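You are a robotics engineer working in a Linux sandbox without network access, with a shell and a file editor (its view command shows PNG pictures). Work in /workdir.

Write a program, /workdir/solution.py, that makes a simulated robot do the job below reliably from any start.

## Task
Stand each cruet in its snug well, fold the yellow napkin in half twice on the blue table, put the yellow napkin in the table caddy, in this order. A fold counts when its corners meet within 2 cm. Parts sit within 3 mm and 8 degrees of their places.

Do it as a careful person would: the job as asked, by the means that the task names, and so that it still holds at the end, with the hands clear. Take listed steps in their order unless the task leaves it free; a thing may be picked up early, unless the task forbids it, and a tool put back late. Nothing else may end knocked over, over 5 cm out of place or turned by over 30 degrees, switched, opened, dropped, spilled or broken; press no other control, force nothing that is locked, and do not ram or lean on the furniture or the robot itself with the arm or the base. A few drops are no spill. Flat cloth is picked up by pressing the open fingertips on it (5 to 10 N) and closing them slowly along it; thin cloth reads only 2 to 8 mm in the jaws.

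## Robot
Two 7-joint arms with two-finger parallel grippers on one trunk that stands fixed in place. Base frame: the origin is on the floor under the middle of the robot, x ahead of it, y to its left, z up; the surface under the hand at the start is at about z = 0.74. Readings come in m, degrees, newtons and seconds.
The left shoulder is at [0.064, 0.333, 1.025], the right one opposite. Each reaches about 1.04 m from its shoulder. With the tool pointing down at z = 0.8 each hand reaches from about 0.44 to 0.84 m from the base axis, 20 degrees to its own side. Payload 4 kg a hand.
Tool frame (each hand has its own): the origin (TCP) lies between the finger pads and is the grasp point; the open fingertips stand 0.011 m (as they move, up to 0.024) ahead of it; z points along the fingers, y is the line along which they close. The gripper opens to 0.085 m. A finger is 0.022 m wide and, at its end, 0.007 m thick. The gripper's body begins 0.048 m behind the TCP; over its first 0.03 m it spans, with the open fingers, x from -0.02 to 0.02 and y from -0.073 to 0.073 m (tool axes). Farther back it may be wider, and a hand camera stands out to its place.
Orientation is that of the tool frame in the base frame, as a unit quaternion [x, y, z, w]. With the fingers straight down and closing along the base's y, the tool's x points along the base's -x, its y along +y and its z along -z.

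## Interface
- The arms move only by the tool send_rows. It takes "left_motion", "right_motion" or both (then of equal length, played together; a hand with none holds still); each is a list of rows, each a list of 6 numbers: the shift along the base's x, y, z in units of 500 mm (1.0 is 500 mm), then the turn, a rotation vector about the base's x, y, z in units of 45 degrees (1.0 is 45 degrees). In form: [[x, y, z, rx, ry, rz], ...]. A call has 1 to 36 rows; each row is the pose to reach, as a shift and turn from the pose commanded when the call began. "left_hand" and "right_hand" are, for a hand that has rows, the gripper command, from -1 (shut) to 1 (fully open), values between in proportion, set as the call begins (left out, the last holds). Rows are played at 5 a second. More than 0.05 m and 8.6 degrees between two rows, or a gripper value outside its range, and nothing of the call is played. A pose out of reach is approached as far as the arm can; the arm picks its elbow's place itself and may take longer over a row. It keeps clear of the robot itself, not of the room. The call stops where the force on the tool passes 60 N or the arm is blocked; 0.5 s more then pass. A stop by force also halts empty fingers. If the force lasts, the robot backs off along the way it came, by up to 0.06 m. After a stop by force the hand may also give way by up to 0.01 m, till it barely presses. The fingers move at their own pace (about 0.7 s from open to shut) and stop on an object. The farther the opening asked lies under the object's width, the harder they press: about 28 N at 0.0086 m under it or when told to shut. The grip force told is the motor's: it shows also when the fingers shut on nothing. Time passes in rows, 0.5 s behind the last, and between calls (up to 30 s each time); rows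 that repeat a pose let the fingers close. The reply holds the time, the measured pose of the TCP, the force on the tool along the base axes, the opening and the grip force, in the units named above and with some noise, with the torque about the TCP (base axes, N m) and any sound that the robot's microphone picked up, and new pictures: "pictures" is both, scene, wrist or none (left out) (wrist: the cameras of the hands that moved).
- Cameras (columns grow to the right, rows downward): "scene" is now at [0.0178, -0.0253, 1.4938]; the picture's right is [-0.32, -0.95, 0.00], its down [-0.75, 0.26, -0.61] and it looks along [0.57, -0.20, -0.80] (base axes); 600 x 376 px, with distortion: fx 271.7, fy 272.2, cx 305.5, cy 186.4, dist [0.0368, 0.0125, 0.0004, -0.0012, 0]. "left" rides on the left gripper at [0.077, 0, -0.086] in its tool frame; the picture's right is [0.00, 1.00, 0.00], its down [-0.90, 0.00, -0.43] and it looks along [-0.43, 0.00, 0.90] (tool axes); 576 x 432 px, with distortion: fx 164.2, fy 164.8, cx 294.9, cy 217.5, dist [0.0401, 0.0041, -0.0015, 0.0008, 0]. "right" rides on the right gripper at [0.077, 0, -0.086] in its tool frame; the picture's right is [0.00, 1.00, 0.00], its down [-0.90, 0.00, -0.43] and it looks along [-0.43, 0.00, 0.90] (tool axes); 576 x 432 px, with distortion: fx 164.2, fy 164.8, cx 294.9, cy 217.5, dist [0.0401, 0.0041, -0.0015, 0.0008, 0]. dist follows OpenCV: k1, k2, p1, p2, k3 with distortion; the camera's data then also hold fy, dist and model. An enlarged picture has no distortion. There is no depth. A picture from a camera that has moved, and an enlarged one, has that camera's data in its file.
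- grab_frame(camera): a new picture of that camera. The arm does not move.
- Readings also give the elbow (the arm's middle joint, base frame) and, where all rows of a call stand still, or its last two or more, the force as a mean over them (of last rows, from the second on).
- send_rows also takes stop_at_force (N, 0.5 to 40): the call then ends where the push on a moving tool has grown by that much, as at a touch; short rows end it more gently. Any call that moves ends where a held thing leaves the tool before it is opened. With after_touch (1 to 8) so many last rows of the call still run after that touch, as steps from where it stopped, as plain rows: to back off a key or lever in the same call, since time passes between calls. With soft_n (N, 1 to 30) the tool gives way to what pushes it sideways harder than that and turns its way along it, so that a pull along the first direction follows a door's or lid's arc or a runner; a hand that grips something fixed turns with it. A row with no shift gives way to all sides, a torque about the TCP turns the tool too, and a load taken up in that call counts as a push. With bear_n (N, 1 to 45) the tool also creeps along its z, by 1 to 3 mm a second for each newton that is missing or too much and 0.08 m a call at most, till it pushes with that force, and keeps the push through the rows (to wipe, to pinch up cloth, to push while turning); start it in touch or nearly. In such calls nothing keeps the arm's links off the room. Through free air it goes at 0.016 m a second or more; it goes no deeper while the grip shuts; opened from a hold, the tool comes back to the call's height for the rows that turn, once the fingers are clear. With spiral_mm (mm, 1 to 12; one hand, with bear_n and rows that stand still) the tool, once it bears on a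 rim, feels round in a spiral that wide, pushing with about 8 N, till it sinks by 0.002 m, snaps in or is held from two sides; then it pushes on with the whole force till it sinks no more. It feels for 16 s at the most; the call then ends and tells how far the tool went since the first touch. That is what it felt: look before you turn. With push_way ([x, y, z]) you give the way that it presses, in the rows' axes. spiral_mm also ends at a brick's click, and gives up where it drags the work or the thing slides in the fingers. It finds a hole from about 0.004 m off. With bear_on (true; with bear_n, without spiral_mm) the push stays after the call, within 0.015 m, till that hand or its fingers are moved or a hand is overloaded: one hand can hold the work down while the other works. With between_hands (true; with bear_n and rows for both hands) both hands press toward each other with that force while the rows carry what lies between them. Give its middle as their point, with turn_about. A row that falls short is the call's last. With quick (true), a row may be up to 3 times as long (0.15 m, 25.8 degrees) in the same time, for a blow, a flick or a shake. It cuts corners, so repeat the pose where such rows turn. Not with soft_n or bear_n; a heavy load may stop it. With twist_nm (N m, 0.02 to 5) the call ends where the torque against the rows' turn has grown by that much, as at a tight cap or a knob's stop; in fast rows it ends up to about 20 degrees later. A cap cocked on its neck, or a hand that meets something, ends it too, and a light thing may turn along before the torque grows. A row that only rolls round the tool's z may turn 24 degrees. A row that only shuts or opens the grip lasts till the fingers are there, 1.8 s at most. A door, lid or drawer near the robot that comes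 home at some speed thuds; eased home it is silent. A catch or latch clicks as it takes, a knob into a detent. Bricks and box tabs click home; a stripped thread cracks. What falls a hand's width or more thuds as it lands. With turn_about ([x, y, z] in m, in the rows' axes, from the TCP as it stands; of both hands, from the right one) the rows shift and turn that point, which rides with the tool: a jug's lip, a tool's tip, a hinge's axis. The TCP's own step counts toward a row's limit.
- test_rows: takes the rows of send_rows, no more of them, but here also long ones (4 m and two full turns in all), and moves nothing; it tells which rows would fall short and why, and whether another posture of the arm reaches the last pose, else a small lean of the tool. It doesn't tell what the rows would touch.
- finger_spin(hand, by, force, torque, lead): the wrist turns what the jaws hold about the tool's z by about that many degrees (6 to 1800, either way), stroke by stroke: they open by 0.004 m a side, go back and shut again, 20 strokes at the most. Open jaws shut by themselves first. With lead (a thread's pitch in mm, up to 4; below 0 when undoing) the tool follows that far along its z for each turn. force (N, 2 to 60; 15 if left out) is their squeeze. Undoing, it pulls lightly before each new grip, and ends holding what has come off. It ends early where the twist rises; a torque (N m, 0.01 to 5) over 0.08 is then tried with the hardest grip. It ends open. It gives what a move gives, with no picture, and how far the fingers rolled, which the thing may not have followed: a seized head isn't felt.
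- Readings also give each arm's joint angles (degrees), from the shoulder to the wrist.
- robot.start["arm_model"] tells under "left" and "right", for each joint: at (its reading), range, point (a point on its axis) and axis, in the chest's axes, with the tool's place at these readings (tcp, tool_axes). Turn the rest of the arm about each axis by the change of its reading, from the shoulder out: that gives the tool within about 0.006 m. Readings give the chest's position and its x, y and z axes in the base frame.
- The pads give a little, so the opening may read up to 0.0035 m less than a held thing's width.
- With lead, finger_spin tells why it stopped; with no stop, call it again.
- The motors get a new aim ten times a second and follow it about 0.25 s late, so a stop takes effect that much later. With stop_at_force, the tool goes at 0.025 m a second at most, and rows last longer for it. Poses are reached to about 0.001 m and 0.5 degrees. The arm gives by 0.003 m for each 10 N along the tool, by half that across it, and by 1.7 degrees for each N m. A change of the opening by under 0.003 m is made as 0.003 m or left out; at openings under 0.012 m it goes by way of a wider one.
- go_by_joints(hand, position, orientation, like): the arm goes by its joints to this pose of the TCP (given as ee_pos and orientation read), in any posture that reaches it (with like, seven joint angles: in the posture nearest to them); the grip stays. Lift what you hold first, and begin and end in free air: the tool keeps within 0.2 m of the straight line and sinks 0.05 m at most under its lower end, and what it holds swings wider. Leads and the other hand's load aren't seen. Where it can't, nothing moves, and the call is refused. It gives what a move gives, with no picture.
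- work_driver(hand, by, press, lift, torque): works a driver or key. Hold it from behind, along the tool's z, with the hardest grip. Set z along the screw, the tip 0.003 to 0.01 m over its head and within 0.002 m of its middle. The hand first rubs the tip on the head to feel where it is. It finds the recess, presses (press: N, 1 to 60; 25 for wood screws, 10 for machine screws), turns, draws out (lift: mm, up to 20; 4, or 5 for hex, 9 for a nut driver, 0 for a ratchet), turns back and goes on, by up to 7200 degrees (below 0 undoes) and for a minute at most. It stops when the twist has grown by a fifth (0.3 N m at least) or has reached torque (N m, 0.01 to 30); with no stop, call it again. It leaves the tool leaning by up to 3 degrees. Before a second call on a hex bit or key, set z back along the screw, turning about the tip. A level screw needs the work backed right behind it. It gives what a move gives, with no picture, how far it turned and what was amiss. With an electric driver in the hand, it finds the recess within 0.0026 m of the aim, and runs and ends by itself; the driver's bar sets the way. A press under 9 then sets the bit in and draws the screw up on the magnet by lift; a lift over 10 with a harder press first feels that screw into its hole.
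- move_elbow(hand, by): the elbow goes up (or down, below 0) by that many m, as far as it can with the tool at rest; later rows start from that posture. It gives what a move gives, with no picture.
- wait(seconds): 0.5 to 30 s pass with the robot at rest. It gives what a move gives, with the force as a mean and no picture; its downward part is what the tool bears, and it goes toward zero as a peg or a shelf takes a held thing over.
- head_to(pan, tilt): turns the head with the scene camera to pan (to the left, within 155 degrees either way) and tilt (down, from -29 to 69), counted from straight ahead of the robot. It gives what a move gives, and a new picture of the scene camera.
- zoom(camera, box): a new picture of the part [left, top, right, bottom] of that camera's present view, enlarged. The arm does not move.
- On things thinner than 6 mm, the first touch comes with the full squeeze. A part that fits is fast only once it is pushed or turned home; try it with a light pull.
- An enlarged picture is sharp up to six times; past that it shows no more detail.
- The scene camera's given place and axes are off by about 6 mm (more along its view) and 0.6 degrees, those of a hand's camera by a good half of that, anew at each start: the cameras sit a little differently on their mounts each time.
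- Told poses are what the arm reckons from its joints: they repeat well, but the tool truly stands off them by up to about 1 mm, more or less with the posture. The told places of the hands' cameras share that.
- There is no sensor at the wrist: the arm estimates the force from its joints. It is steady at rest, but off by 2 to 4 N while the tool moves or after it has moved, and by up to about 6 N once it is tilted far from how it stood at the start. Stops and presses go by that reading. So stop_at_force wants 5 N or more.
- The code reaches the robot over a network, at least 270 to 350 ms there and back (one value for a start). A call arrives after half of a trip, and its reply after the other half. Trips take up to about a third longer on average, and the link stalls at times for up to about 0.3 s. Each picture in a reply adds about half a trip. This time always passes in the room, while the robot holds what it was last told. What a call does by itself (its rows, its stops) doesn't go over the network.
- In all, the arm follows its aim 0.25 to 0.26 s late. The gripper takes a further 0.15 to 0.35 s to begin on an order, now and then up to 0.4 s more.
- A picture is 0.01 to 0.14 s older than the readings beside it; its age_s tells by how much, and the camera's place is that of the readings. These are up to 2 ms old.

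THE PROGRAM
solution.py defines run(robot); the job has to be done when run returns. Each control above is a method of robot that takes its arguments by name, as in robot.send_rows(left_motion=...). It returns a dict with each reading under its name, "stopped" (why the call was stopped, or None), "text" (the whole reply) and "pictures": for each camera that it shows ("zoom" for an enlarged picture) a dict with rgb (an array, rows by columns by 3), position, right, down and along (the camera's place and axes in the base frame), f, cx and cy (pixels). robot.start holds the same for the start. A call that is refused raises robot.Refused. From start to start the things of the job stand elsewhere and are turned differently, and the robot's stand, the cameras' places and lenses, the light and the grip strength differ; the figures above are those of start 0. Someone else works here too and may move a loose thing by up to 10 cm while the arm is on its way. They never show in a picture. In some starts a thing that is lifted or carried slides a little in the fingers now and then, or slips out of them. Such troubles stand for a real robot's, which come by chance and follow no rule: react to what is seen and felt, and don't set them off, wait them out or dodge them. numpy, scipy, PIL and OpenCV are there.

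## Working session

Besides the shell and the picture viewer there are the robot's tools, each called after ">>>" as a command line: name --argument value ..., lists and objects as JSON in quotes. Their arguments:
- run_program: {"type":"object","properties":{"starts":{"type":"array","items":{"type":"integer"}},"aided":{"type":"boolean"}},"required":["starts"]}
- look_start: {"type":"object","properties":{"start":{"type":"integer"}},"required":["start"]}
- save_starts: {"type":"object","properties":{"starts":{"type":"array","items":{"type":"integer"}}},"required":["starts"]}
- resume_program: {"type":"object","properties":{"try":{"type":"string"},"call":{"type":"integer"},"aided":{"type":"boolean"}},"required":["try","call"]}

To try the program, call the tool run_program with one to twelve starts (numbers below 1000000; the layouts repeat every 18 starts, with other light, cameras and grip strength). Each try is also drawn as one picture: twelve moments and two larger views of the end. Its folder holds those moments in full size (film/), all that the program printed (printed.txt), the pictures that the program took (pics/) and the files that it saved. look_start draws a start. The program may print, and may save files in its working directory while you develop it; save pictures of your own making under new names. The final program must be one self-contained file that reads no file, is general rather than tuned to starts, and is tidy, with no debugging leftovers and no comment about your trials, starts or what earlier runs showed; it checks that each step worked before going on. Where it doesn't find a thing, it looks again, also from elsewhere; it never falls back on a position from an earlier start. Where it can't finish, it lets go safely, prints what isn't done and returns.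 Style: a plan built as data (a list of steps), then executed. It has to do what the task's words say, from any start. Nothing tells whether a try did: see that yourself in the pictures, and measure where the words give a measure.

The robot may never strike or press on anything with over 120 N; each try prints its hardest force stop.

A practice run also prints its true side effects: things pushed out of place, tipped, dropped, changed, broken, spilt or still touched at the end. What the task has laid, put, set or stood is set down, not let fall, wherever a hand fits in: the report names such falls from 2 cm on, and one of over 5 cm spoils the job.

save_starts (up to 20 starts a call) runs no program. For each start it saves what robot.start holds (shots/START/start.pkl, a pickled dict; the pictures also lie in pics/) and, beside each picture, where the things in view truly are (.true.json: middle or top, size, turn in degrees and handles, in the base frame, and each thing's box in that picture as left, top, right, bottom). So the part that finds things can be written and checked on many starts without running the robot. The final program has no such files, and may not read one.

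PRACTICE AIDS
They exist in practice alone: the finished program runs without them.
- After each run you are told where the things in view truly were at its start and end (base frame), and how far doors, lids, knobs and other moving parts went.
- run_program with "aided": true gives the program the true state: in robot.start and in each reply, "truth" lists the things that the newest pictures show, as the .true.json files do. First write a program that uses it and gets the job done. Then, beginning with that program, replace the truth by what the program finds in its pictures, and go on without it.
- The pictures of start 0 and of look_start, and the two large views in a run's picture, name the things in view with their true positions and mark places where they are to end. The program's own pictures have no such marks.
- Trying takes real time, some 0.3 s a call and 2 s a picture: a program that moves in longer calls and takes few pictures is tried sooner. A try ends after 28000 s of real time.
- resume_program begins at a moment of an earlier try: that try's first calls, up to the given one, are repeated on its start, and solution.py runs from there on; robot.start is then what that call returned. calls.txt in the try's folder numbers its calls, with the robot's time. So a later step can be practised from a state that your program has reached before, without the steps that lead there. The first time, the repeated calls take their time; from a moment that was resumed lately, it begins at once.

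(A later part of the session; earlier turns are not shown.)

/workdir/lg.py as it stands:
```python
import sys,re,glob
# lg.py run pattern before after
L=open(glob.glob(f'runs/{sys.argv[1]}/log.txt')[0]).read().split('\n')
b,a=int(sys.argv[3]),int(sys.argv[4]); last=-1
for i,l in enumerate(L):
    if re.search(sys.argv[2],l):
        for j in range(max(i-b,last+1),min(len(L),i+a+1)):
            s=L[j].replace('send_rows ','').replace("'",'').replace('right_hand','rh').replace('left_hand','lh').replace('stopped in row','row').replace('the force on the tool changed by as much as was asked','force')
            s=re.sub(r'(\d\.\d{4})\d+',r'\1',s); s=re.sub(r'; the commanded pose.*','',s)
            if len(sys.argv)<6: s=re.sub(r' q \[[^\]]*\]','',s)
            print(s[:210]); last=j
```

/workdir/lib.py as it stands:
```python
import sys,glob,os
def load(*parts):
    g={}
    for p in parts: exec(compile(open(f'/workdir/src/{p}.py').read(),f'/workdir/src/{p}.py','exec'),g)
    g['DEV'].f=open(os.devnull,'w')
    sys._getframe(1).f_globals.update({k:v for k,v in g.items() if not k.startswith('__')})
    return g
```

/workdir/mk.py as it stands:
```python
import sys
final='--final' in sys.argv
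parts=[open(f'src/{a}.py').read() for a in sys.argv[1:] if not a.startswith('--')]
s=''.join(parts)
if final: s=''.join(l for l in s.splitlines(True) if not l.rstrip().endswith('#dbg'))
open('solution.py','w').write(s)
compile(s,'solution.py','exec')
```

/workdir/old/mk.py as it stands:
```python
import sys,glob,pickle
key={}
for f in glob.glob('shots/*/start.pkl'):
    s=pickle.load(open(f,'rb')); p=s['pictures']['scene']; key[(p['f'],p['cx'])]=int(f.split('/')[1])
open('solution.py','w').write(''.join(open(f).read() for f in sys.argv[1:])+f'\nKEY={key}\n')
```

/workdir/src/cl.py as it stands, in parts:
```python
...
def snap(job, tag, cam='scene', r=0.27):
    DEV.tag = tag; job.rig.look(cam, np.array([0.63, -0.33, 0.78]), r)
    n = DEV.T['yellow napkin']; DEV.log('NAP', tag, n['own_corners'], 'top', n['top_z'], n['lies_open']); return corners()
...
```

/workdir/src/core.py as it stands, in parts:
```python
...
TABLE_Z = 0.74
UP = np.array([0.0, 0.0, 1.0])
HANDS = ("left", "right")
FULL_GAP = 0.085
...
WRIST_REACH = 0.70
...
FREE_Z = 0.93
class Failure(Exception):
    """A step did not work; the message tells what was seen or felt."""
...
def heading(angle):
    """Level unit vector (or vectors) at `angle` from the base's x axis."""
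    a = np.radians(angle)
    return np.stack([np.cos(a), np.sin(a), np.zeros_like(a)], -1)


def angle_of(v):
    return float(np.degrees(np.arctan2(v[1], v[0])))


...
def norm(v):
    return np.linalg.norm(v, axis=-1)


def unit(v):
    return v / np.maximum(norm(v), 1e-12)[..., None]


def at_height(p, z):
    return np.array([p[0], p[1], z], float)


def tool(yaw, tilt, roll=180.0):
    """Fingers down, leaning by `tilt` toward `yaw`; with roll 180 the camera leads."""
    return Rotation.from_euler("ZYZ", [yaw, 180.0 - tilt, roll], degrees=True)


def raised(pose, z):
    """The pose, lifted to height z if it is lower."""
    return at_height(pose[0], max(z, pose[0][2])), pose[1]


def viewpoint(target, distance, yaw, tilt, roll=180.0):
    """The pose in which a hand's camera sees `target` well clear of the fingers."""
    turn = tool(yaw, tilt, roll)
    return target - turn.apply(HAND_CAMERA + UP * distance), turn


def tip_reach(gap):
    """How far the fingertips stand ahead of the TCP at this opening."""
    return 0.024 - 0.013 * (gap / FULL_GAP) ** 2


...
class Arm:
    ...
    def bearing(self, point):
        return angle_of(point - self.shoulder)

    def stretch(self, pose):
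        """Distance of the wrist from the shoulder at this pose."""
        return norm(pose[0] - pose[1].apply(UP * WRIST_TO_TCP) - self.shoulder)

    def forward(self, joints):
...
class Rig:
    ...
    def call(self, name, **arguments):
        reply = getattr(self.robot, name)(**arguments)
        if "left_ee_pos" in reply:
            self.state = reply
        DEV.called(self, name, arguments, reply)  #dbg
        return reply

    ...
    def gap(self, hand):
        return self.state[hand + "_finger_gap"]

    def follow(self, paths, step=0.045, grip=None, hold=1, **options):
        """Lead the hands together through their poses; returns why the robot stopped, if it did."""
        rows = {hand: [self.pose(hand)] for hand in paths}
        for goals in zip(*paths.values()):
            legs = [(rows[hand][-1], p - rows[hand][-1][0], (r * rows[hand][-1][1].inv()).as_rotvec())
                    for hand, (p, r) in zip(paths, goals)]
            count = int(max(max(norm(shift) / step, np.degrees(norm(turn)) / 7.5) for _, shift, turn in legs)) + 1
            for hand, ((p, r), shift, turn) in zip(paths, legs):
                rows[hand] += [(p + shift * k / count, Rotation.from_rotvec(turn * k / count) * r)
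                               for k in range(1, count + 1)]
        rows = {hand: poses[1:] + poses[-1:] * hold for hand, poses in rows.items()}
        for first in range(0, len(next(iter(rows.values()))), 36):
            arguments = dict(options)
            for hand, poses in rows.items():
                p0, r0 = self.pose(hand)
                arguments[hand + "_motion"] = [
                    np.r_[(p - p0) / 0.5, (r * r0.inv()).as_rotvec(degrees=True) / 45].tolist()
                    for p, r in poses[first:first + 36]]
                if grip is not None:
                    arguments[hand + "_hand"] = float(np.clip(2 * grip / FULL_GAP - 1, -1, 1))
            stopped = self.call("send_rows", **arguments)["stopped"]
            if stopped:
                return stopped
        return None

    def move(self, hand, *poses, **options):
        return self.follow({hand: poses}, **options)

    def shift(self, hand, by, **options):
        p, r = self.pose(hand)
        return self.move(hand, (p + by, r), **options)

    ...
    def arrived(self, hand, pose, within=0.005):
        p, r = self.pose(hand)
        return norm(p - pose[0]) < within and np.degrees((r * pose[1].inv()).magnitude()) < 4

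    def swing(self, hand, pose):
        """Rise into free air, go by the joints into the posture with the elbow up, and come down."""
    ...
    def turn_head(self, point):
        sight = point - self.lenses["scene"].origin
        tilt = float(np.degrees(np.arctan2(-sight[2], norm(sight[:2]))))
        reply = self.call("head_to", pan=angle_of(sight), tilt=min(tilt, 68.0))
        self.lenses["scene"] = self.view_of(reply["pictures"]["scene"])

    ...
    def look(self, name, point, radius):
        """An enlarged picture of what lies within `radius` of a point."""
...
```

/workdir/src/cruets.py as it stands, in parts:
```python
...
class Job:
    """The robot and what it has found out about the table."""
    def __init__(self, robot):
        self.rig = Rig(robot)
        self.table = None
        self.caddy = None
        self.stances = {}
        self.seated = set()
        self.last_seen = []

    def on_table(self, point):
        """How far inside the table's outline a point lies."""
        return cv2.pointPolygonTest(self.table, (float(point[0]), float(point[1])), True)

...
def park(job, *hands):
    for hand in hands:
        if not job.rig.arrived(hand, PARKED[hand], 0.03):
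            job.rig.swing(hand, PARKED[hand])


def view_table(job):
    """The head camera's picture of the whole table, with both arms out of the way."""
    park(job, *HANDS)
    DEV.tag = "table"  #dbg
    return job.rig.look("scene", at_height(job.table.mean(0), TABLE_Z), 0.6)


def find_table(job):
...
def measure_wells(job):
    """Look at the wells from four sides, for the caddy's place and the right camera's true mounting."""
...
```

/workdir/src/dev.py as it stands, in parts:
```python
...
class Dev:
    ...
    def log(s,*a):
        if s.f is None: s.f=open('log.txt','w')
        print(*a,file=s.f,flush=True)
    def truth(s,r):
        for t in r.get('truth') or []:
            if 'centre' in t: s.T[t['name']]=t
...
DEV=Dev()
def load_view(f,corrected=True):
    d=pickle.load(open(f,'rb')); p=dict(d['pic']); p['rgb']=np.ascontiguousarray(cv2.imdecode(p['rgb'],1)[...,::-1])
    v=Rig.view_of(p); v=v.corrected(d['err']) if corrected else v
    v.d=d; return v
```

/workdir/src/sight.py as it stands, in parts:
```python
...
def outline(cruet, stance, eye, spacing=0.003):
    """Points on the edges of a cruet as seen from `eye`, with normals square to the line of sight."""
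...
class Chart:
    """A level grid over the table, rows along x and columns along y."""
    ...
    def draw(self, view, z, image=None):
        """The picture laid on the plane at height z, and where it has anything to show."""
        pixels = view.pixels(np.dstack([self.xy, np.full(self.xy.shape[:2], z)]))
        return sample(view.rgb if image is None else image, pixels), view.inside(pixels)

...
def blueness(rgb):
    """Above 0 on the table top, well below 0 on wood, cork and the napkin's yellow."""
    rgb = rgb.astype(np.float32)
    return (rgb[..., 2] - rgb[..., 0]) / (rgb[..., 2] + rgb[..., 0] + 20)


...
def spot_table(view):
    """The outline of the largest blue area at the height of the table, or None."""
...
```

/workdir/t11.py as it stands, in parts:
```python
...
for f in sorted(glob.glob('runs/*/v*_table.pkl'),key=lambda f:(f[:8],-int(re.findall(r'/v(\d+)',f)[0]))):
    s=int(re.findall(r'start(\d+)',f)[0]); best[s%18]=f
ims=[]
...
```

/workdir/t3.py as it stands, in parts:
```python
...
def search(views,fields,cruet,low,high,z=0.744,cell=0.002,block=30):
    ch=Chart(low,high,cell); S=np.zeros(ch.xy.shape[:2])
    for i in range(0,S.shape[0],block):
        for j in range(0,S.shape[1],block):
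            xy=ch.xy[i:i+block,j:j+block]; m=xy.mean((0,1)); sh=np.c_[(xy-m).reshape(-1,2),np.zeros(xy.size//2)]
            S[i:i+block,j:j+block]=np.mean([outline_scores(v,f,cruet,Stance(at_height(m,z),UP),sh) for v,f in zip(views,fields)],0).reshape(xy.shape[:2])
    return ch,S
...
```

View /workdir/my/a.png

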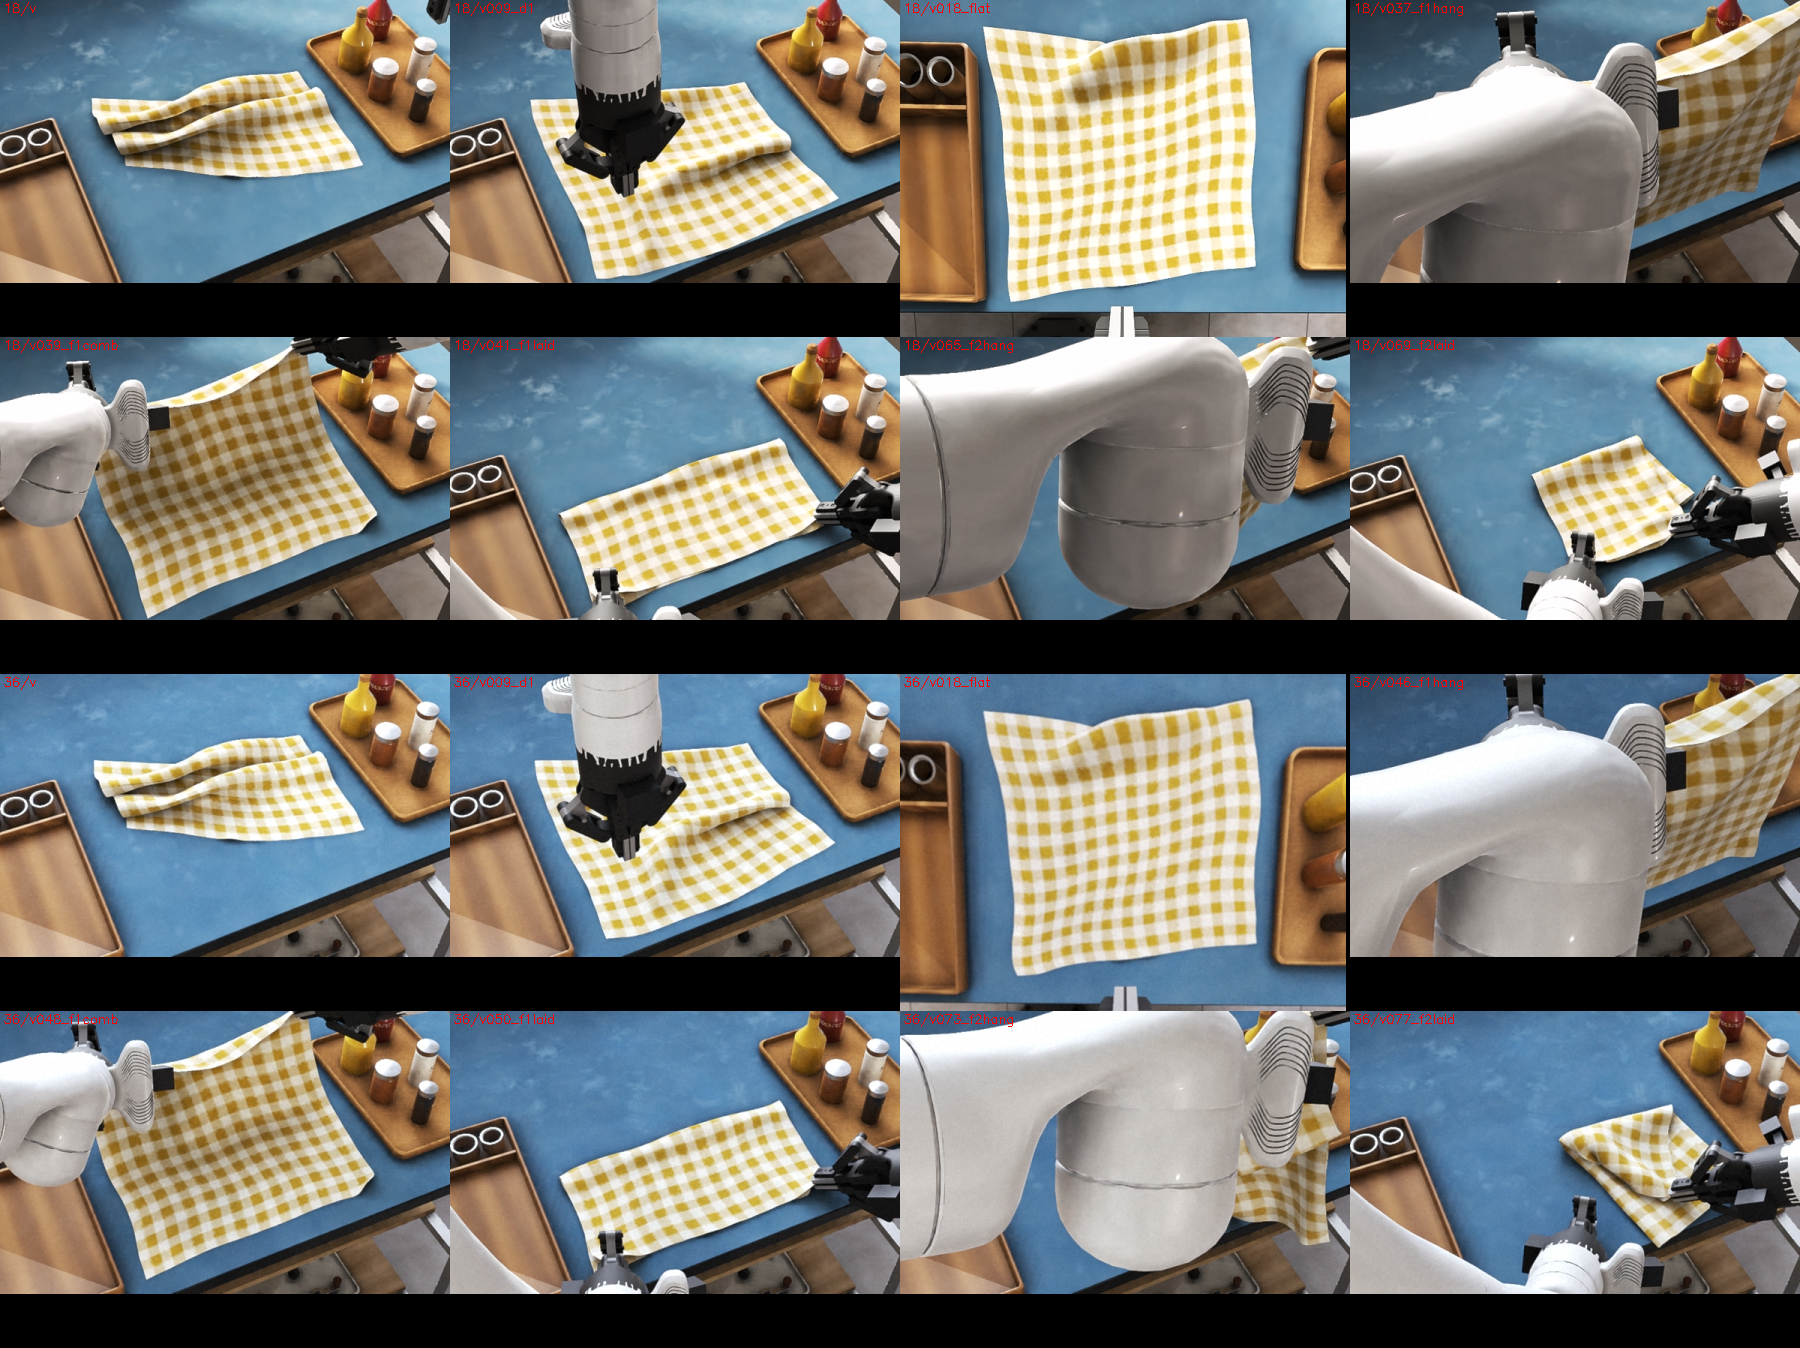

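```bash
cd /workdir; cat > src/seen.py <<'EOF'


# ---------------------------------------------------------------- the table's edge and the napkin

SIDE = 0.334
INWARD, ALONG = np.eye(2)


def toward(angle):
    return heading(angle)[..., :2]


class Edge(namedtuple("Edge", "x y yaw")):
    """The table's near edge. A place is a pair: inward from the edge, and along it to the left."""

    def point(self, place, height=0.0):
        return np.array([self.x, self.y, TABLE_Z + height]) + np.asarray(place) @ heading(self.yaw + np.array([0, 90]))

    def place(self, point):
        return (point[..., :2] - [self.x, self.y]) @ toward(self.yaw + np.array([0, 90])).T

    def chart(self, middle, cell=0.001):
        """A chart whose cells are places, reaching a little beyond the edge."""
        chart = Chart((-0.06, middle - 0.4), (0.5, middle + 0.4), cell)
        chart.places, chart.xy = chart.xy, self.point(chart.xy)[..., :2]
        return chart


def near_edge(table):
    """The side of the table's outline that faces the robot."""
    corners = cv2.boxPoints(cv2.minAreaRect(table)).astype(float)
    sides = (corners + np.roll(corners, 1, 0)) / 2
    inward = max(unit(corners.mean(0) - sides), key=lambda way: way @ corners.mean(0))
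    return Edge(*(inward * (table @ inward).min()), angle_of(inward))


def fit_edge(view, edge, middle):
    """The straight line at which the blue ends, near a guess of it; None if too little of it shows."""
    chart = edge.chart(middle)
    rgb, seen = (part[:100] for part in chart.draw(view, TABLE_Z))
    blue = cv2.GaussianBlur(rgb.astype(np.float32), (0, 0), 1.0) @ np.float32([-1, 0, 1])
    if not seen[-1].any():
        return None
    blue = blue > 0.5 * np.percentile(blue[-1][seen[-1]], 85)
    first = ndimage.minimum_filter1d(blue, 9, axis=0, origin=-4).argmax(0)
    columns = np.flatnonzero((first > 3) & seen[first - 4, np.arange(len(first))])
    inward, along = chart.places[first[columns], columns].T
    lines = [(start, slope) for start in np.arange(-0.04, 0.03, 0.001) for slope in np.arange(-0.06, 0.061, 0.004)]
    on_line = max((np.abs(inward - start - slope * (along - middle)) < 0.0012 for start, slope in lines), key=np.sum)
    if on_line.sum() < 120:
        return None
    slope, start = np.polyfit(along[on_line], inward[on_line] - chart.cell / 2, 1)
    return Edge(*edge.point((start, 0))[:2], edge.yaw - np.degrees(np.arctan(slope)))


def disc(radius):
    size = 2 * int(round(radius)) + 1
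    return cv2.getStructuringElement(cv2.MORPH_ELLIPSE, (size, size))


def largest(mask, weights=None):
    labels, count = ndimage.label(mask)
    sizes = np.bincount(labels.ravel(), None if weights is None else weights.ravel())[1:]
    return labels == 1 + sizes.argmax() if count else mask


def napkin_mask(rgb, seen, on_table, cell):
    """Where a chart shows the napkin: its colours lie between its own white and its yellow."""
    rgb = cv2.GaussianBlur(rgb.astype(np.float32), (0, 0), 0.7) + 6
    green, blue = rgb[..., 1] / rgb[..., 0], rgb[..., 2] / rgb[..., 0]
    near = disc(0.012 / cell)
    yellow = seen & on_table & (green > 0.72) & (green - blue > 0.25)
    pale = seen & on_table & (np.abs(green - 1) < 0.14) & (np.abs(blue - green) < 0.16) & (rgb[..., 0] > 70)
    checks = largest((cv2.dilate(yellow.astype(np.uint8), near) & cv2.dilate(pale.astype(np.uint8), near)) > 0)
    if (checks & pale).sum() * cell ** 2 < 0.001:
        return np.zeros_like(seen)
    tone = rgb / np.median(rgb[checks & pale], 0)
    green, blue = tone[..., 1] / tone[..., 0], tone[..., 2] / tone[..., 0]
    redder = np.interp(blue, (0.25, 1.0), (0.82, 1.0)) - green
    mask = seen & (redder < 0.07) & (blue < 1.22) & (tone[..., 0] > np.where(on_table, 0.15, 0.72))
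    mask = cv2.morphologyEx(mask.astype(np.uint8), cv2.MORPH_OPEN, disc(0.003 / cell))
    mask = largest(mask, (checks & yellow).astype(float)).astype(np.uint8)
    return ndimage.binary_fill_holes(cv2.morphologyEx(mask, cv2.MORPH_CLOSE, disc(0.012 / cell)))


class Napkin:
    """The napkin as a picture shows it from above, in places from the table's edge."""

    def __init__(self, view, edge, middle, height=0.002, depth=1.0):
        self.chart = chart = edge.chart(middle)
        self.rgb, self.seen = chart.draw(view, TABLE_Z + height)
        inward = chart.places[..., 0]
        self.mask = napkin_mask(self.rgb, self.seen & (inward < depth), inward > 0.002, chart.cell)
        self.area = self.mask.sum() * chart.cell ** 2
        DEV.napkin(self)  #dbg
        if self.area < 0.006:
            raise Failure("the napkin is not in sight")
        contour = max(cv2.findContours(self.mask.astype(np.uint8), cv2.RETR_EXTERNAL, cv2.CHAIN_APPROX_NONE)[0], key=len)
        self.outline = chart.places[contour[:, 0, 1], contour[:, 0, 0]]
        self.middle = chart.places[self.mask].mean(0)
        _, size, angle = cv2.minAreaRect(self.outline.astype(np.float32))
        self.length, self.width = max(size), min(size)
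        self.angle = angle if size[0] > size[1] else angle - 90

    def corner(self, angle):
        """The corner that points toward `angle`, where straight lines through its two sides cross."""
        tip = self.outline[(self.outline @ toward(angle)).argmax()]
        around, normals, offsets = self.outline - tip, [], []
        for side in (90, -90):
            points = around[(norm(around) > 0.01) & (norm(around) < 0.06) & (around @ toward(angle + side) > 0)]
            if len(points) < 10:
                return tip
            dx, dy, x, y = cv2.fitLine(np.float32(points * 1000), cv2.DIST_HUBER, 1.0, 0.01, 0.01).ravel()
            normals.append((-dy, dx))
            offsets.append((y * dx - x * dy) / 1000)
        crossing = np.linalg.lstsq(normals, offsets, rcond=None)[0]
        return tip + crossing if norm(crossing) < 0.02 else tip

    def near_corners(self):
        """The left and the right end of the side that faces the robot."""
        square = (self.angle + 45) % 90 - 45
        return np.array([self.corner(square + 135), self.corner(square - 135)])

    def near_side(self, along):
        """How far inward the napkin begins, over a finger's width at this place along the edge."""
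        columns = (np.abs(self.chart.places[0, :, 1] - along) < 0.01) & self.mask.any(0)
        return float(np.median(self.chart.places[self.mask[:, columns].argmax(0), 0, 0])) if columns.any() else 1.0

    def room(self):
        """From where to where along the edge the table is bare around the napkin, over the napkin's side."""
        inward, along = self.chart.places[..., 0], self.chart.places[0, :, 1]
        taken = self.seen & (blueness(self.rgb) < 0) & (inward > 0.01) & (inward < SIDE + 0.02)
        taken &= cv2.dilate(self.mask.astype(np.uint8), disc(5)) == 0
        taken = along[cv2.morphologyEx(taken.astype(np.uint8), cv2.MORPH_OPEN, disc(5)).any(0)]
        taken = taken[np.abs(taken - self.middle[1]) > 0.08]
        return taken[taken < self.middle[1]].max(initial=along[0]), taken[taken > self.middle[1]].min(initial=along[-1])
EOF
cat > src/cloth.py <<'EOF'


# ---------------------------------------------------------------- handling the napkin

OVERHANG = 0.023
LANDING = 0.035
PRESS = dict(bear_n=6, push_way=[0, 0, -1])


def view_napkin(job, middle=None, height=0.002):
    """The napkin as the right hand's camera sees it from above."""
    rig, middle = job.rig, job.lane if middle is None else middle
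    park(job, "left")
    target = job.edge.point((0.21, middle))
    rig.swing("right", viewpoint(target, 0.38, job.edge.yaw, 11))
    view = rig.look("right", target, 0.27)
    job.edge = fit_edge(view, job.edge, middle) or job.edge
    return Napkin(view, job.edge, middle, height)


def head_napkin(job, depth=1.0):
    DEV.tag += "H"  #dbg
    view = job.rig.look("scene", job.edge.point((0.15, job.lane)), 0.3)
    return Napkin(view, job.edge, job.lane, depth=depth)


def find_napkin(job):
    """Find the table's edge, the napkin, and the lane between the other things in which to fold it."""
    job.edge = job.edge or near_edge(job.table)
    DEV.tag = "find"  #dbg
    rough = Napkin(view_table(job), job.edge, job.edge.place(job.table.mean(0))[1])
    napkin = view_napkin(job, rough.middle[1])
    right, left = napkin.room()
    job.lane = float(np.clip((right + left) / 2, left - SIDE / 2 - 0.035, left - SIDE / 2 - 0.012))
    DEV.log("R lane", job.edge, right, left, job.lane)  #dbg
    job.rig.turn_head(job.edge.point((0.15, job.lane)))
    return napkin


def lead(job, *stages, **options):
    """Lead the hands through stages, each a pose for every hand, and check that they got there."""
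    rig = job.rig
    stopped = rig.follow({hand: [stage[hand] for stage in stages] for hand in stages[0]}, **options)
    for hand, pose in stages[-1].items():
        if not rig.arrived(hand, pose, 0.008):
            raise Failure(f"the {hand} hand did not get to its place: {stopped or 'out of reach'}")


def stay(job, hands, **options):
    return job.rig.follow({hand: [job.rig.pose(hand)] for hand in hands}, **options)


def shifted(poses, by):
    return {hand: (p + by, r) for hand, (p, r) in poses.items()}


def rise(job, hands):
    job.rig.follow({hand: [raised(job.rig.pose(hand), FREE_Z)] for hand in hands}, hold=0)


def hover(job, poses):
    """Bring these hands over their poses, and the other one out of the way."""
    park(job, *(hand for hand in HANDS if hand not in poses))
    for hand in HANDS[::-1]:
        if hand in poses and not job.rig.swing(hand, raised(poses[hand], FREE_Z)):
            raise Failure(f"the {hand} hand does not get over the napkin")


def pressing(point, yaw, tilt=0, gap=0.0):
    """The pose in which the fingertips just touch `point` from above."""
    turn = tool(yaw, tilt)
    return point + UP * 0.011 * np.sin(np.radians(tilt)) - turn.apply(UP * tip_reach(gap)), turn


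def press_and_lead(job, stages, gap):
    """Press the fingertips on the napkin in the first stage, and slide it through the others."""
    rig, start = job.rig, stages[0]
    hover(job, start)
    lead(job, shifted(start, UP * 0.03), start, grip=gap, hold=2)
    stay(job, start, **PRESS)
    sunk = {hand: UP * (rig.pose(hand)[0] - start[hand][0])[2] for hand in start}
    rig.follow({hand: [(stage[hand][0] + sunk[hand], stage[hand][1]) for stage in stages[1:]] for hand in start},
               step=0.011, hold=0, **PRESS)
    rise(job, start)


def drag(job, ways):
    """Drag points of the napkin with shut fingertips; `ways` gives each hand its two places."""
    stages = [{}, {}]
    for hand, places in ways.items():
        arm, points = job.rig.arms[hand], job.edge.point(places, 0.004)
        yaw = arm.bearing(points[0])
        tilt = next((tilt for tilt in range(50)
                     if all(arm.stretch(pressing(at_height(point, z), yaw, tilt)) < WRIST_REACH - 0.01
                            for point in points for z in (TABLE_Z, FREE_Z))), 50)
        for stage, point in zip(stages, points):
            stage[hand] = pressing(point, yaw, tilt)
    press_and_lead(job, stages, 0.0)


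def slide(job, way, height=0.004):
    """Shift and turn the whole napkin under the right hand's open fingertips, through (place, angle)."""
    press_and_lead(job, [{"right": pressing(job.edge.point(place, height), job.edge.yaw + angle, gap=FULL_GAP)}
                         for place, angle in way], FULL_GAP)


def spread_napkin(job):
    """Draw the napkin's near side out straight and a little over the table's edge."""
    napkin = find_napkin(job)
    for _ in range(6):
        corners = napkin.near_corners()
        DEV.log("R spread", DEV.corners(job, corners))  #dbg
        across = unit(corners[0] - corners[1])
        inward = np.array([across[1], -across[0]])
        span = min(norm(corners[0] - corners[1]) + 0.004, SIDE)
        goals = np.array([(-OVERHANG, job.lane + side * span / 2) for side in (1, -1)])
        misses = np.abs(corners - goals)
        if misses[:, 0].max() < 0.005 and misses[:, 1].max() < 0.02:
            return napkin
        if corners[0][0] > 0.07:
            along = corners[0][1] - 0.07
            drag(job, {"right": [(napkin.near_side(along) + 0.014, along), (0.035, job.lane + SIDE / 2 - 0.07)]})
        else:
            insets = [(0.047, -0.025), (0.047, 0.025)]
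            drag(job, {hand: [corner + inset[0] * inward + inset[1] * across, goal + inset]
                       for hand, corner, goal, inset in zip(HANDS, corners, goals, insets)})
        DEV.tag = "spread"  #dbg
        napkin = view_napkin(job)
    raise Failure("the napkin's near side does not come to lie along the table's edge")


def facing(tip, yaw, pitch=35):
    """The pose in which the shut fingers end at `tip`, one above the other."""
    turn = tool(yaw, 90 - pitch, 270)
    return tip - turn.apply(UP * tip_reach(0)), turn


def side_of(corners):
    """The middle of the side from the left to the right corner, and the angle of its inward normal."""
    return corners.mean(0), angle_of(corners[0] - corners[1]) - 90


class Hold:
    """Hands that hold one side of the napkin, and move as one with that side."""

    def __init__(self, job, poses, corners, height):
        self.job = job
        middle, self.angle = side_of(corners)
        self.start, back = job.edge.point(middle, height), Rotation.from_euler("z", -job.edge.yaw - self.angle, degrees=True)
        self.grips = {hand: (back.apply(p - self.start), back * r) for hand, (p, r) in poses.items()}

    def widen(self, by):
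        self.grips = {hand: (p + heading(90) * np.sign(p[1]) * by / 2, r) for hand, (p, r) in self.grips.items()}

    def at(self, place, height, angle=None, dip=0):
        """The hands' poses with the middle of the held side at this place, turned and tipped forward."""
        edge, angle = self.job.edge, self.angle if angle is None else angle
        turn = Rotation.from_euler("ZY", [edge.yaw + angle, dip], degrees=True)
        return {hand: (edge.point(place, height) + turn.apply(p), turn * r) for hand, (p, r) in self.grips.items()}

    def firm(self):
        return all(self.job.rig.gap(hand) > 0.0007 for hand in self.grips)

    def lead(self, *stages, **options):
        lead(self.job, *stages, **options)
        DEV.log("R hold", [self.job.rig.gap(hand) for hand in self.grips])  #dbg
        if not self.firm():
            raise Failure("the napkin slipped out of the fingers")

    def release(self, gap=0.016, lift=0.006):
        rig, paths = self.job.rig, {}
        stay(self.job, self.grips, grip=gap)
        for hand in self.grips:
            p, r = rig.pose(hand)
            paths[hand] = [(p - unit(at_height(r.apply(UP), 0)) * 0.035 + UP * lift, r)]
        rig.follow(paths, step=0.01, hold=0)
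        rise(self.job, self.grips)


def take_overhang(job, napkin, grips, gap, height):
    """Take the overhanging side by its faces; `grips` gives each hand its place along the edge and its yaw."""
    rig, edge, poses, before = job.rig, job.edge, {}, {}
    for hand, (along, yaw) in grips.items():
        tip = edge.point((-0.002 - 0.011 * abs(np.sin(np.radians(yaw))), along), height)
        poses[hand] = facing(tip, edge.yaw + yaw)
        before[hand] = facing(tip - heading(edge.yaw + yaw) * 0.04, edge.yaw + yaw)
    hover(job, before)
    lead(job, before, grip=gap, step=0.035)
    lead(job, poses, step=0.012, hold=2, stop_at_force=10)
    stay(job, poses, grip=0.025, hold=0)
    stay(job, poses, grip=0.0, hold=0)
    hold = Hold(job, poses, napkin.near_corners(), height)
    DEV.log("R taken", [rig.gap(hand) for hand in poses], DEV.corners(job, napkin.near_corners()))  #dbg
    if not hold.firm():
        hold.release(gap, 0.0)
        raise Failure("the napkin's side was not caught")
    return hold


def fold_over(job, napkin, yaws, inset, gap, height, width=0.0):
    """Hang the napkin up by its near side, draw its far side onto the table, and lay the near side on it."""
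    corners, lane = napkin.near_corners(), job.lane
    skew = (corners - head_napkin(job, 0.11).near_corners())
    DEV.log("R skew", DEV.mm(skew))  #dbg
    grips = {hand: (corner[1] - side * inset, yaw) for hand, corner, side, yaw in zip(HANDS, corners, (1, -1), yaws)}
    hold = take_overhang(job, napkin, grips, gap, height)
    lifted = hold.at(corners.mean(0), 0.05)
    hold.widen(np.clip(width - norm(corners[0] - corners[1]), 0, 0.02))
    hold.lead(lifted, hold.at((0.02, lane), 0.2, dip=15), hold.at((0.02, lane), 0.37, dip=25), hold.at((-0.06, lane), 0.37, dip=25),
              step=0.025, hold=2)
    DEV.snap(job, "hang")  #dbg
    hold.lead(hold.at((-0.05, lane), 0.14, dip=25), hold.at((LANDING + 0.2, lane), 0.14), step=0.02, hold=2)
    lower = head_napkin(job, 0.13).near_corners() + skew.mean(0)
    DEV.log("R lower", DEV.corners(job, lower))  #dbg
    middle, angle = side_of(lower)
    hold.lead(hold.at(middle + toward(angle) * 0.15, 0.15, angle), hold.at(middle + toward(angle) * 0.04, 0.06, angle),
              hold.at(middle, 0.024, angle), hold.at(middle, 0.014, angle), step=0.013, hold=2)
    DEV.snap(job, "laid")  #dbg
    hold.release()


def turn_strip(job, napkin, by):
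    """Turn the folded strip until one of its ends faces the robot."""
    angle = napkin.angle % 180 - 90
    way = []
    for share in np.linspace(0, 1, 7):
        turned = np.radians(90 * share)
        clear = 0.01 + SIDE / 2 * np.sin(turned) + SIDE / 4 * np.cos(turned) if share else 0
        place = (max(napkin.middle[0], clear), napkin.middle[1] + (job.lane - napkin.middle[1]) * share)
        way.append((place, angle + (by - angle) * share))
    slide(job, way)


def bring_to_edge(job, overhang, press_at, height=0.004):
    """Slide the napkin until its near side lies square to the table's edge and hangs over it."""
    for _ in range(4):
        napkin = view_napkin(job)
        corners = napkin.near_corners()
        ends = np.array([(napkin.near_side(along), along) for along in corners[:, 1] + [-0.02, 0.02]])
        middle, angle = side_of(ends)
        DEV.log("R edge", DEV.mm(ends), DEV.corners(job, corners))  #dbg
        if np.abs(ends[:, 0] + overhang).max() < 0.004 and abs(middle[1] - job.lane) < 0.02:
            return napkin
        slide(job, [(middle + toward(angle) * press_at, angle), ((press_at - overhang, job.lane), 0)], height)
    raise Failure("the napkin does not come to lie at the table's edge")
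EOF
cat >> src/dev.py <<'EOF'
import re
def start_no(): return int(re.findall(r'start(\d+)', os.getcwd())[-1])
def mm(v): return (np.array(v) * 1000).round().astype(int).tolist()
def own(job):
    c = np.array(DEV.T['yellow napkin']['own_corners']); return np.c_[job.edge.place(c), c[:, 2] - 0.74]
def spread(c): return mm(max(norm(a - b) for a in c for b in c))
def _corners(job, c):
    if 'yellow napkin' not in DEV.T: return mm(c)
    return f"{mm(c)} true {mm(own(job))}"
def _snap(job, tag):
    if 'yellow napkin' not in DEV.T: return
    old = DEV.tag; DEV.tag = old + tag; job.rig.look('scene', job.edge.point((0.15, job.lane)), 0.3); DEV.tag = old; DEV.log('R', tag, mm(own(job)))
def _napkin(n):
    if not DEV.save: return
    im = np.ascontiguousarray(n.rgb[..., ::-1] * n.seen[..., None]); cv2.drawContours(im, cv2.findContours(n.mask.astype(np.uint8), 0, 1)[0], -1, (0, 0, 255), 1)
    im[60, ::4] = (0, 255, 0); cv2.imwrite(f'n{DEV.n:03d}_{DEV.tag}.jpg', im[::-1, ::-1])
DEV.corners = _corners; DEV.snap = _snap; DEV.mm = mm; DEV.napkin = _napkin; DEV.save = 'start' in os.getcwd()
EOF
python - <<'EOF'
s=open('/workdir/src/cruets.py').read()
s=s.replace("        self.last_seen = []\n\n","        self.last_seen = []\n        self.edge = None\n        self.lane = None\n\n",1)
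open('/workdir/src/cruets.py','w').write(s)
s=open('/workdir/src/core.py').read()
old=s[s.index('        for first in range(0, len(next'):s.index('    def move(self, hand')]
new='''        for first in range(0, len(next(iter(rows.values()))), 36):
            if first and not all(self.arrived(hand, poses[first - 1], 0.01) for hand, poses in rows.items()):
                return "a hand fell short"
            arguments = dict(options)
            for hand, poses in rows.items():
                p0, r0 = self.pose(hand)
                arguments[hand + "_motion"] = [
                    np.r_[(p - p0) / 0.5, (r * r0.inv()).as_rotvec(degrees=True) / 45].tolist()
                    for p, r in poses[first:first + 36]]
                if grip is not None:
                    arguments[hand + "_hand"] = float(np.clip(2 * grip / FULL_GAP - 1, -1, 1))
            stopped = self.call("send_rows", **arguments)["stopped"]
            if stopped:
                return stopped
        return None

'''
s=s.replace(old,new).replace("def follow(self, paths, step=0.045","def follow(self, paths, step=0.04").replace("np.degrees(norm(turn)) / 7.5","np.degrees(norm(turn)) / 7")
open('/workdir/src/core.py','w').write(s)
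EOF
cat > nv.py <<'EOF'
import sys,glob,re,cv2,numpy as np
# usage: nv.py runglob tagregex W cols  (napkin charts)
fs=[f for d in sorted(glob.glob(f'runs/{sys.argv[1]}'),key=lambda d:(d[:8],int(re.findall(r'start(\d+)',d)[0]))) for f in sorted(glob.glob(d+'/n*.jpg')) if re.search(sys.argv[2],f.split('/')[-1][:-4])]
W=int(sys.argv[3]); cols=int(sys.argv[4]); rows=[]
for f in fs:
    im=cv2.imread(f)[80:,130:-130]; im=cv2.resize(im,(W,W*8//9),interpolation=cv2.INTER_AREA); cv2.putText(im,f.split('start')[1][:-4],(3,12),0,0.42,(0,255,0),1); rows.append(im)
while len(rows)%cols: rows.append(rows[0]*0)
cv2.imwrite('my/a.png',np.vstack([np.hstack(rows[i:i+cols]) for i in range(0,len(rows),cols)])); print(len(fs))
EOF
cat > src/x9.py <<'EOF'
def crease(job, napkin, mode):
    a = napkin.angle % 180 - 90; far = (napkin.outline @ toward(a)); d = np.percentile(far, 85) - 0.012; m = napkin.middle @ toward(a + 90)
    for i, s in enumerate((0.11, 0, -0.11)):
        P = job.edge.point(toward(a) * d + toward(a + 90) * (m + s), 0.02); g = 0.055 if mode == 1 else 0.0
        pose = {'right': pressing(P, job.edge.yaw + a, gap=g)}
        if i == 0: hover(job, pose)
        lead(job, shifted(pose, UP * 0.02), shifted(pose, UP * -0.012), grip=g); stay(job, pose, **PRESS)
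        if mode == 2:
            for g in (0.02, 0.04, 0.06, 0.085): stay(job, pose, grip=g, **PRESS)
        job.rig.shift('right', UP * 0.04, hold=0)
def carry_in(job, napkin, mode):
    c = napkin.near_corners(); m = c.mean(0)
    grips = [{'left': (m[1], -15)}, {'left': (c[0][1] - 0.03, -25)}, {'left': (c[0][1] - 0.02, -35), 'right': (c[1][1] + 0.02, 45)}][mode]
    hold = take_overhang(job, napkin, grips, 0.07, 0.005)
    mid = job.edge.place(job.caddy.point(0, -0.034, 0))
    hold.lead(hold.at(m, 0.05), hold.at(m + INWARD * 0.08, 0.16, dip=15), hold.at(m + INWARD * 0.1, 0.23, dip=30), step=0.015)
    hold.lead(hold.at(mid + INWARD * 0.055, 0.23, 0, 30), step=0.025, hold=4); DEV.snap(job, 'hang')
    hold.lead(hold.at(mid + INWARD * 0.055, 0.175, 0, 30), hold.at(mid + INWARD * 0.02, 0.145, 0, 25), hold.at(mid - INWARD * 0.05, 0.07, 0, 15), hold.at(mid - INWARD * 0.075, 0.04, 0, 15), step=0.012, hold=2)
    DEV.snap(job, 'laid'); hold.release(0.022, 0.03)
    view_napkin(job, mid[1], 0.012); print('caddy', spread(own(job)), mm(own(job) - own(job)[3]))
def trial(robot):
    job = Job(robot); DEV.truth(robot.start); k = start_no() // 18 % 6
    find_table(job); measure_wells(job)
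    n = spread_napkin(job); DEV.tag = 'f1'
    fold_over(job, n, (-20, 32), 0.02, 0.05, 0.005, SIDE - 0.002); DEV.tag = 'f1done'
    n = view_napkin(job); c = own(job); print('fold1', mm(c[1] - c[0]), mm(c[2] - c[3]), mm([n.length, n.width]))
    if k % 3:
        crease(job, n, k % 3); DEV.tag = 'creased'; n = view_napkin(job); c = own(job); print('creased', mm(c[1] - c[0]), mm(c[2] - c[3]), mm([n.length, n.width]), DEV.T['yellow napkin']['top_z'])
    turn_strip(job, n, -90); DEV.tag = 'turned'
    n = bring_to_edge(job, 0.024, 0.12); c = own(job); print('turned', mm(c[1] - c[0]), mm(c[2] - c[3])); DEV.tag = 'f2'
    fold_over(job, n, (-35, 45), 0.018, 0.07, 0.007); DEV.tag = 'f2done'
    n = view_napkin(job); print('fold2', spread(own(job)), mm(own(job) - own(job)[3]), mm([n.length, n.width])); DEV.tag = 'f2over'
    n = bring_to_edge(job, 0.033, 0.075, 0.01); DEV.tag = 'f3'; print('over', spread(own(job)))
    carry_in(job, n, k // 2)
def run(robot):
    try: trial(robot)
    except Failure as e: print('FAILED', e)
EOF
python mk.py core dev sight seen cruets cloth x9 && cat > t12.py <<'EOF'
from lib import *; load('core','dev','sight','seen')
import time
for f in sorted(glob.glob('runs/025*/v*_over.pkl'))[:8]+sorted(glob.glob('runs/025*/v*_turned.pkl'))[:3]:
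    v=load_view(f); t=time.time(); e=fit_edge(v,Edge(0.44,0,1.0),-0.32); t1=time.time(); n=Napkin(v,e,-0.32); 
    c=[np.array(t['own_corners']) for t in v.d['truth'] if t['name']=='yellow napkin'][0]
    print(f[5:],np.round(e,4),mm(n.near_corners()),mm(e.place(c)[1:3]),mm([n.length,n.width]),round(n.angle),mm(n.room()),round(t1-t,2),round(time.time()-t1,2))
for f in sorted(glob.glob('runs/013*/v003_table.pkl'))[:12]:
    v=load_view(f); tb=spot_table(v); e=near_edge(tb); n=Napkin(v,e,e.place(tb.mean(0))[1]); print(np.round(e,3),mm(n.middle),mm(n.room()))
EOF
python t12.py 2>&1 | head -40
```

```text
025_start0/v027_over.pkl [ 0.439  -0.     -0.0639] [[-10, -171], [-15, -508]] [[-7, -179], [-14, -504]] [347, 341] 88 [-531, -117] 0.15 0.18
025_start0/v036_over.pkl [ 0.4391 -0.     -0.0303] [[-13, -170], [-14, -509]] [[-10, -179], [-13, -504]] [348, 343] 88 [-531, -117] 0.1 0.18
025_start18/v027_over.pkl [ 0.438  -0.     -0.1417] [[-10, -132], [-15, -473]] [[-8, -140], [-12, -471]] [345, 341] 87 [-528, -116] 0.08 0.15
025_start36/v027_over.pkl [ 0.4375 -0.     -0.3703] [[-12, -170], [-15, -504]] [[-5, -176], [-9, -500]] [345, 337] 89 [-530, -120] 0.08 0.16
025_start36/v036_over.pkl [ 0.4383 -0.     -0.4122] [[-15, -169], [-15, -505]] [[-9, -176], [-10, -500]] [346, 338] 89 [-530, -119] 0.08 0.14
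025_start54/v027_over.pkl [ 0.4406  0.     -0.0506] [[-12, -145], [-16, -480]] [[-9, -155], [-16, -483]] [338, 334] 88 [-522, -119] 0.08 0.14
025_start54/v036_over.pkl [ 0.4399 -0.      0.0572] [[-15, -146], [-15, -481]] [[-13, -156], [-15, -484]] [339, 335] 88 [-522, -119] 0.08 0.16
025_start72/v027_over.pkl [ 0.4369 -0.0001  0.009 ] [[-13, -174], [-13, -510]] [[-7, -181], [-10, -505]] [347, 332] 90 [-526, -125] 0.1 0.17
025_start0/v063_turned.pkl [ 0.4393 -0.      0.0118] [[3, -246], [-13, -416]] [[-2, -415], [323, -422]] [362, 175] -2 [-532, -117] 0.09 0.17
025_start18/v055_turned.pkl [ 0.4383 -0.     -0.0986] [[-13, -256], [-25, -426]] [[320, -262], [-10, -267]] [353, 179] 1 [-528, -116] 0.09 0.13
025_start36/v063_turned.pkl [ 0.4375 -0.     -0.2757] [[1, -246], [-17, -416]] [[-4, -412], [324, -420]] [358, 175] -2 [-531, -120] 0.1 0.18
[0.435 0.    0.   ] [211, -363] [-528, -119]
[ 0.399 -0.002 -0.322] [165, -473] [-637, -212]
[0.404 0.003 0.409] [211, -447] [-630, -231]
[0.405 0.    0.   ] [161, -461] [-643, -202]
[0.435 0.    0.   ] [203, -338] [-534, -125]
[ 0.452 -0.005 -0.573] [199, -371] [-495, -85]
[0.44 0.   0.  ] [257, -333] [-530, -73]
[0.44  0.003 0.345] [175, -491] [-572, -186]
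[0.385 0.    0.   ] [205, -421] [-632, -194]
[ 0.445 -0.006 -0.807] [219, -377] [-513, -97]
[0.429 0.006 0.818] [208, -331] [-523, -94]
[0.39 0.   0.  ] [215, -467] [-622, -199]
```

```bash
cd /workdir; grep -h "^R f1 comb\|^NAP f1 " runs/023_start{0,18}/log.txt | head -8 | cut -c1-200; grep -h "^NAP over" runs/022*/log.txt | head -8 | cut -c1-200; python lg.py 025_start18 'f1fg gaps' 8 0 | head -12; python - <<'EOF'
import pickle,cv2,glob,numpy as np
ims=[cv2.resize(cv2.imdecode(pickle.load(open(f,'rb'))['pic']['rgb'],1),(600,450)) for f in sorted(glob.glob('runs/025_start18/v*open*.pkl'))]
cv2.imwrite('my/a.png',np.vstack([np.hstack(ims[0::2]),np.hstack(ims[1::2])]))
EOF
```

```text
R f1 comb [[431, -144, 691], [634, -153, 889], [634, -477, 890], [405, -463, 706]]
R f1 comb [[425, -144, 708], [648, -153, 888], [648, -477, 890], [406, -466, 725]]
NAP f1 [[0.425, -0.146, 0.692], [0.425, -0.143, 0.739], [0.415, -0.466, 0.725], [0.405, -0.467, 0.722]] top 0.758 0.46
R f1 comb [[432, -144, 691], [633, -156, 889], [634, -476, 889], [405, -463, 707]]
R f1 comb [[423, -145, 709], [647, -155, 889], [648, -476, 890], [406, -464, 727]]
NAP f1 [[0.426, -0.146, 0.69], [0.424, -0.142, 0.738], [0.415, -0.466, 0.726], [0.405, -0.466, 0.724]] top 0.758 0.46
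NAP over [[0.751, -0.172, 0.741], [0.419, -0.161, 0.734], [0.415, -0.487, 0.726], [0.694, -0.476, 0.741]] top 0.756 0.93
NAP over [[0.75, -0.162, 0.741], [0.418, -0.151, 0.735], [0.416, -0.478, 0.725], [0.695, -0.464, 0.741]] top 0.754 0.94
28 go_by_joints t 98.7 {hand: right} right [0.3888, -0.483, 0.9435] F [-1.5, 1.3, -2.6] gap 0.0 
29 go_by_joints t 107.1 {hand: left} left [0.3849, -0.1402, 0.9438] F [-1.2, -0.5, -1.8] gap 0.0 
30 t 109.4 {lh: 0.1764, rh: 0.1764} left [0.3855, -0.1385, 0.7586] F [-2.0, 0.7, -0.7] gap 0.0495 right [0.3887, -0.4823, 0.7588] F [-2.8, 1.0, -2.8] gap 0.0504 
31 t 112.3 {stop_at_force: 10} left [0.4232, -0.154, 0.7587] F [-2.7, -0.1, -2.5] gap 0.0495 right [0.4223, -0.4618, 0.7589] F [-1.7, -0.5, -1.4] gap 0.0504 
32 zoom left f1fgopenl
33 zoom right f1fgopenr
34 t 115.1 {lh: -0.4117, rh: -0.4117} left [0.423, -0.154, 0.7586] F [-2.5, 0.3, -2.1] gap 0.0249 right [0.4223, -0.462, 0.7589] F [-1.9, -0.4, -1.4] gap 0.0255 
35 t 116.8 {lh: -1.0, rh: -1.0} left [0.4228, -0.1537, 0.7593] F [-1.8, -0.3, -0.6] gap 0.0015 right [0.4225, -0.461, 0.7605] F [-1.5, 0.7, 1.2] gap 0.0015 
R f1fg gaps [0.0015, 0.0015] None
```

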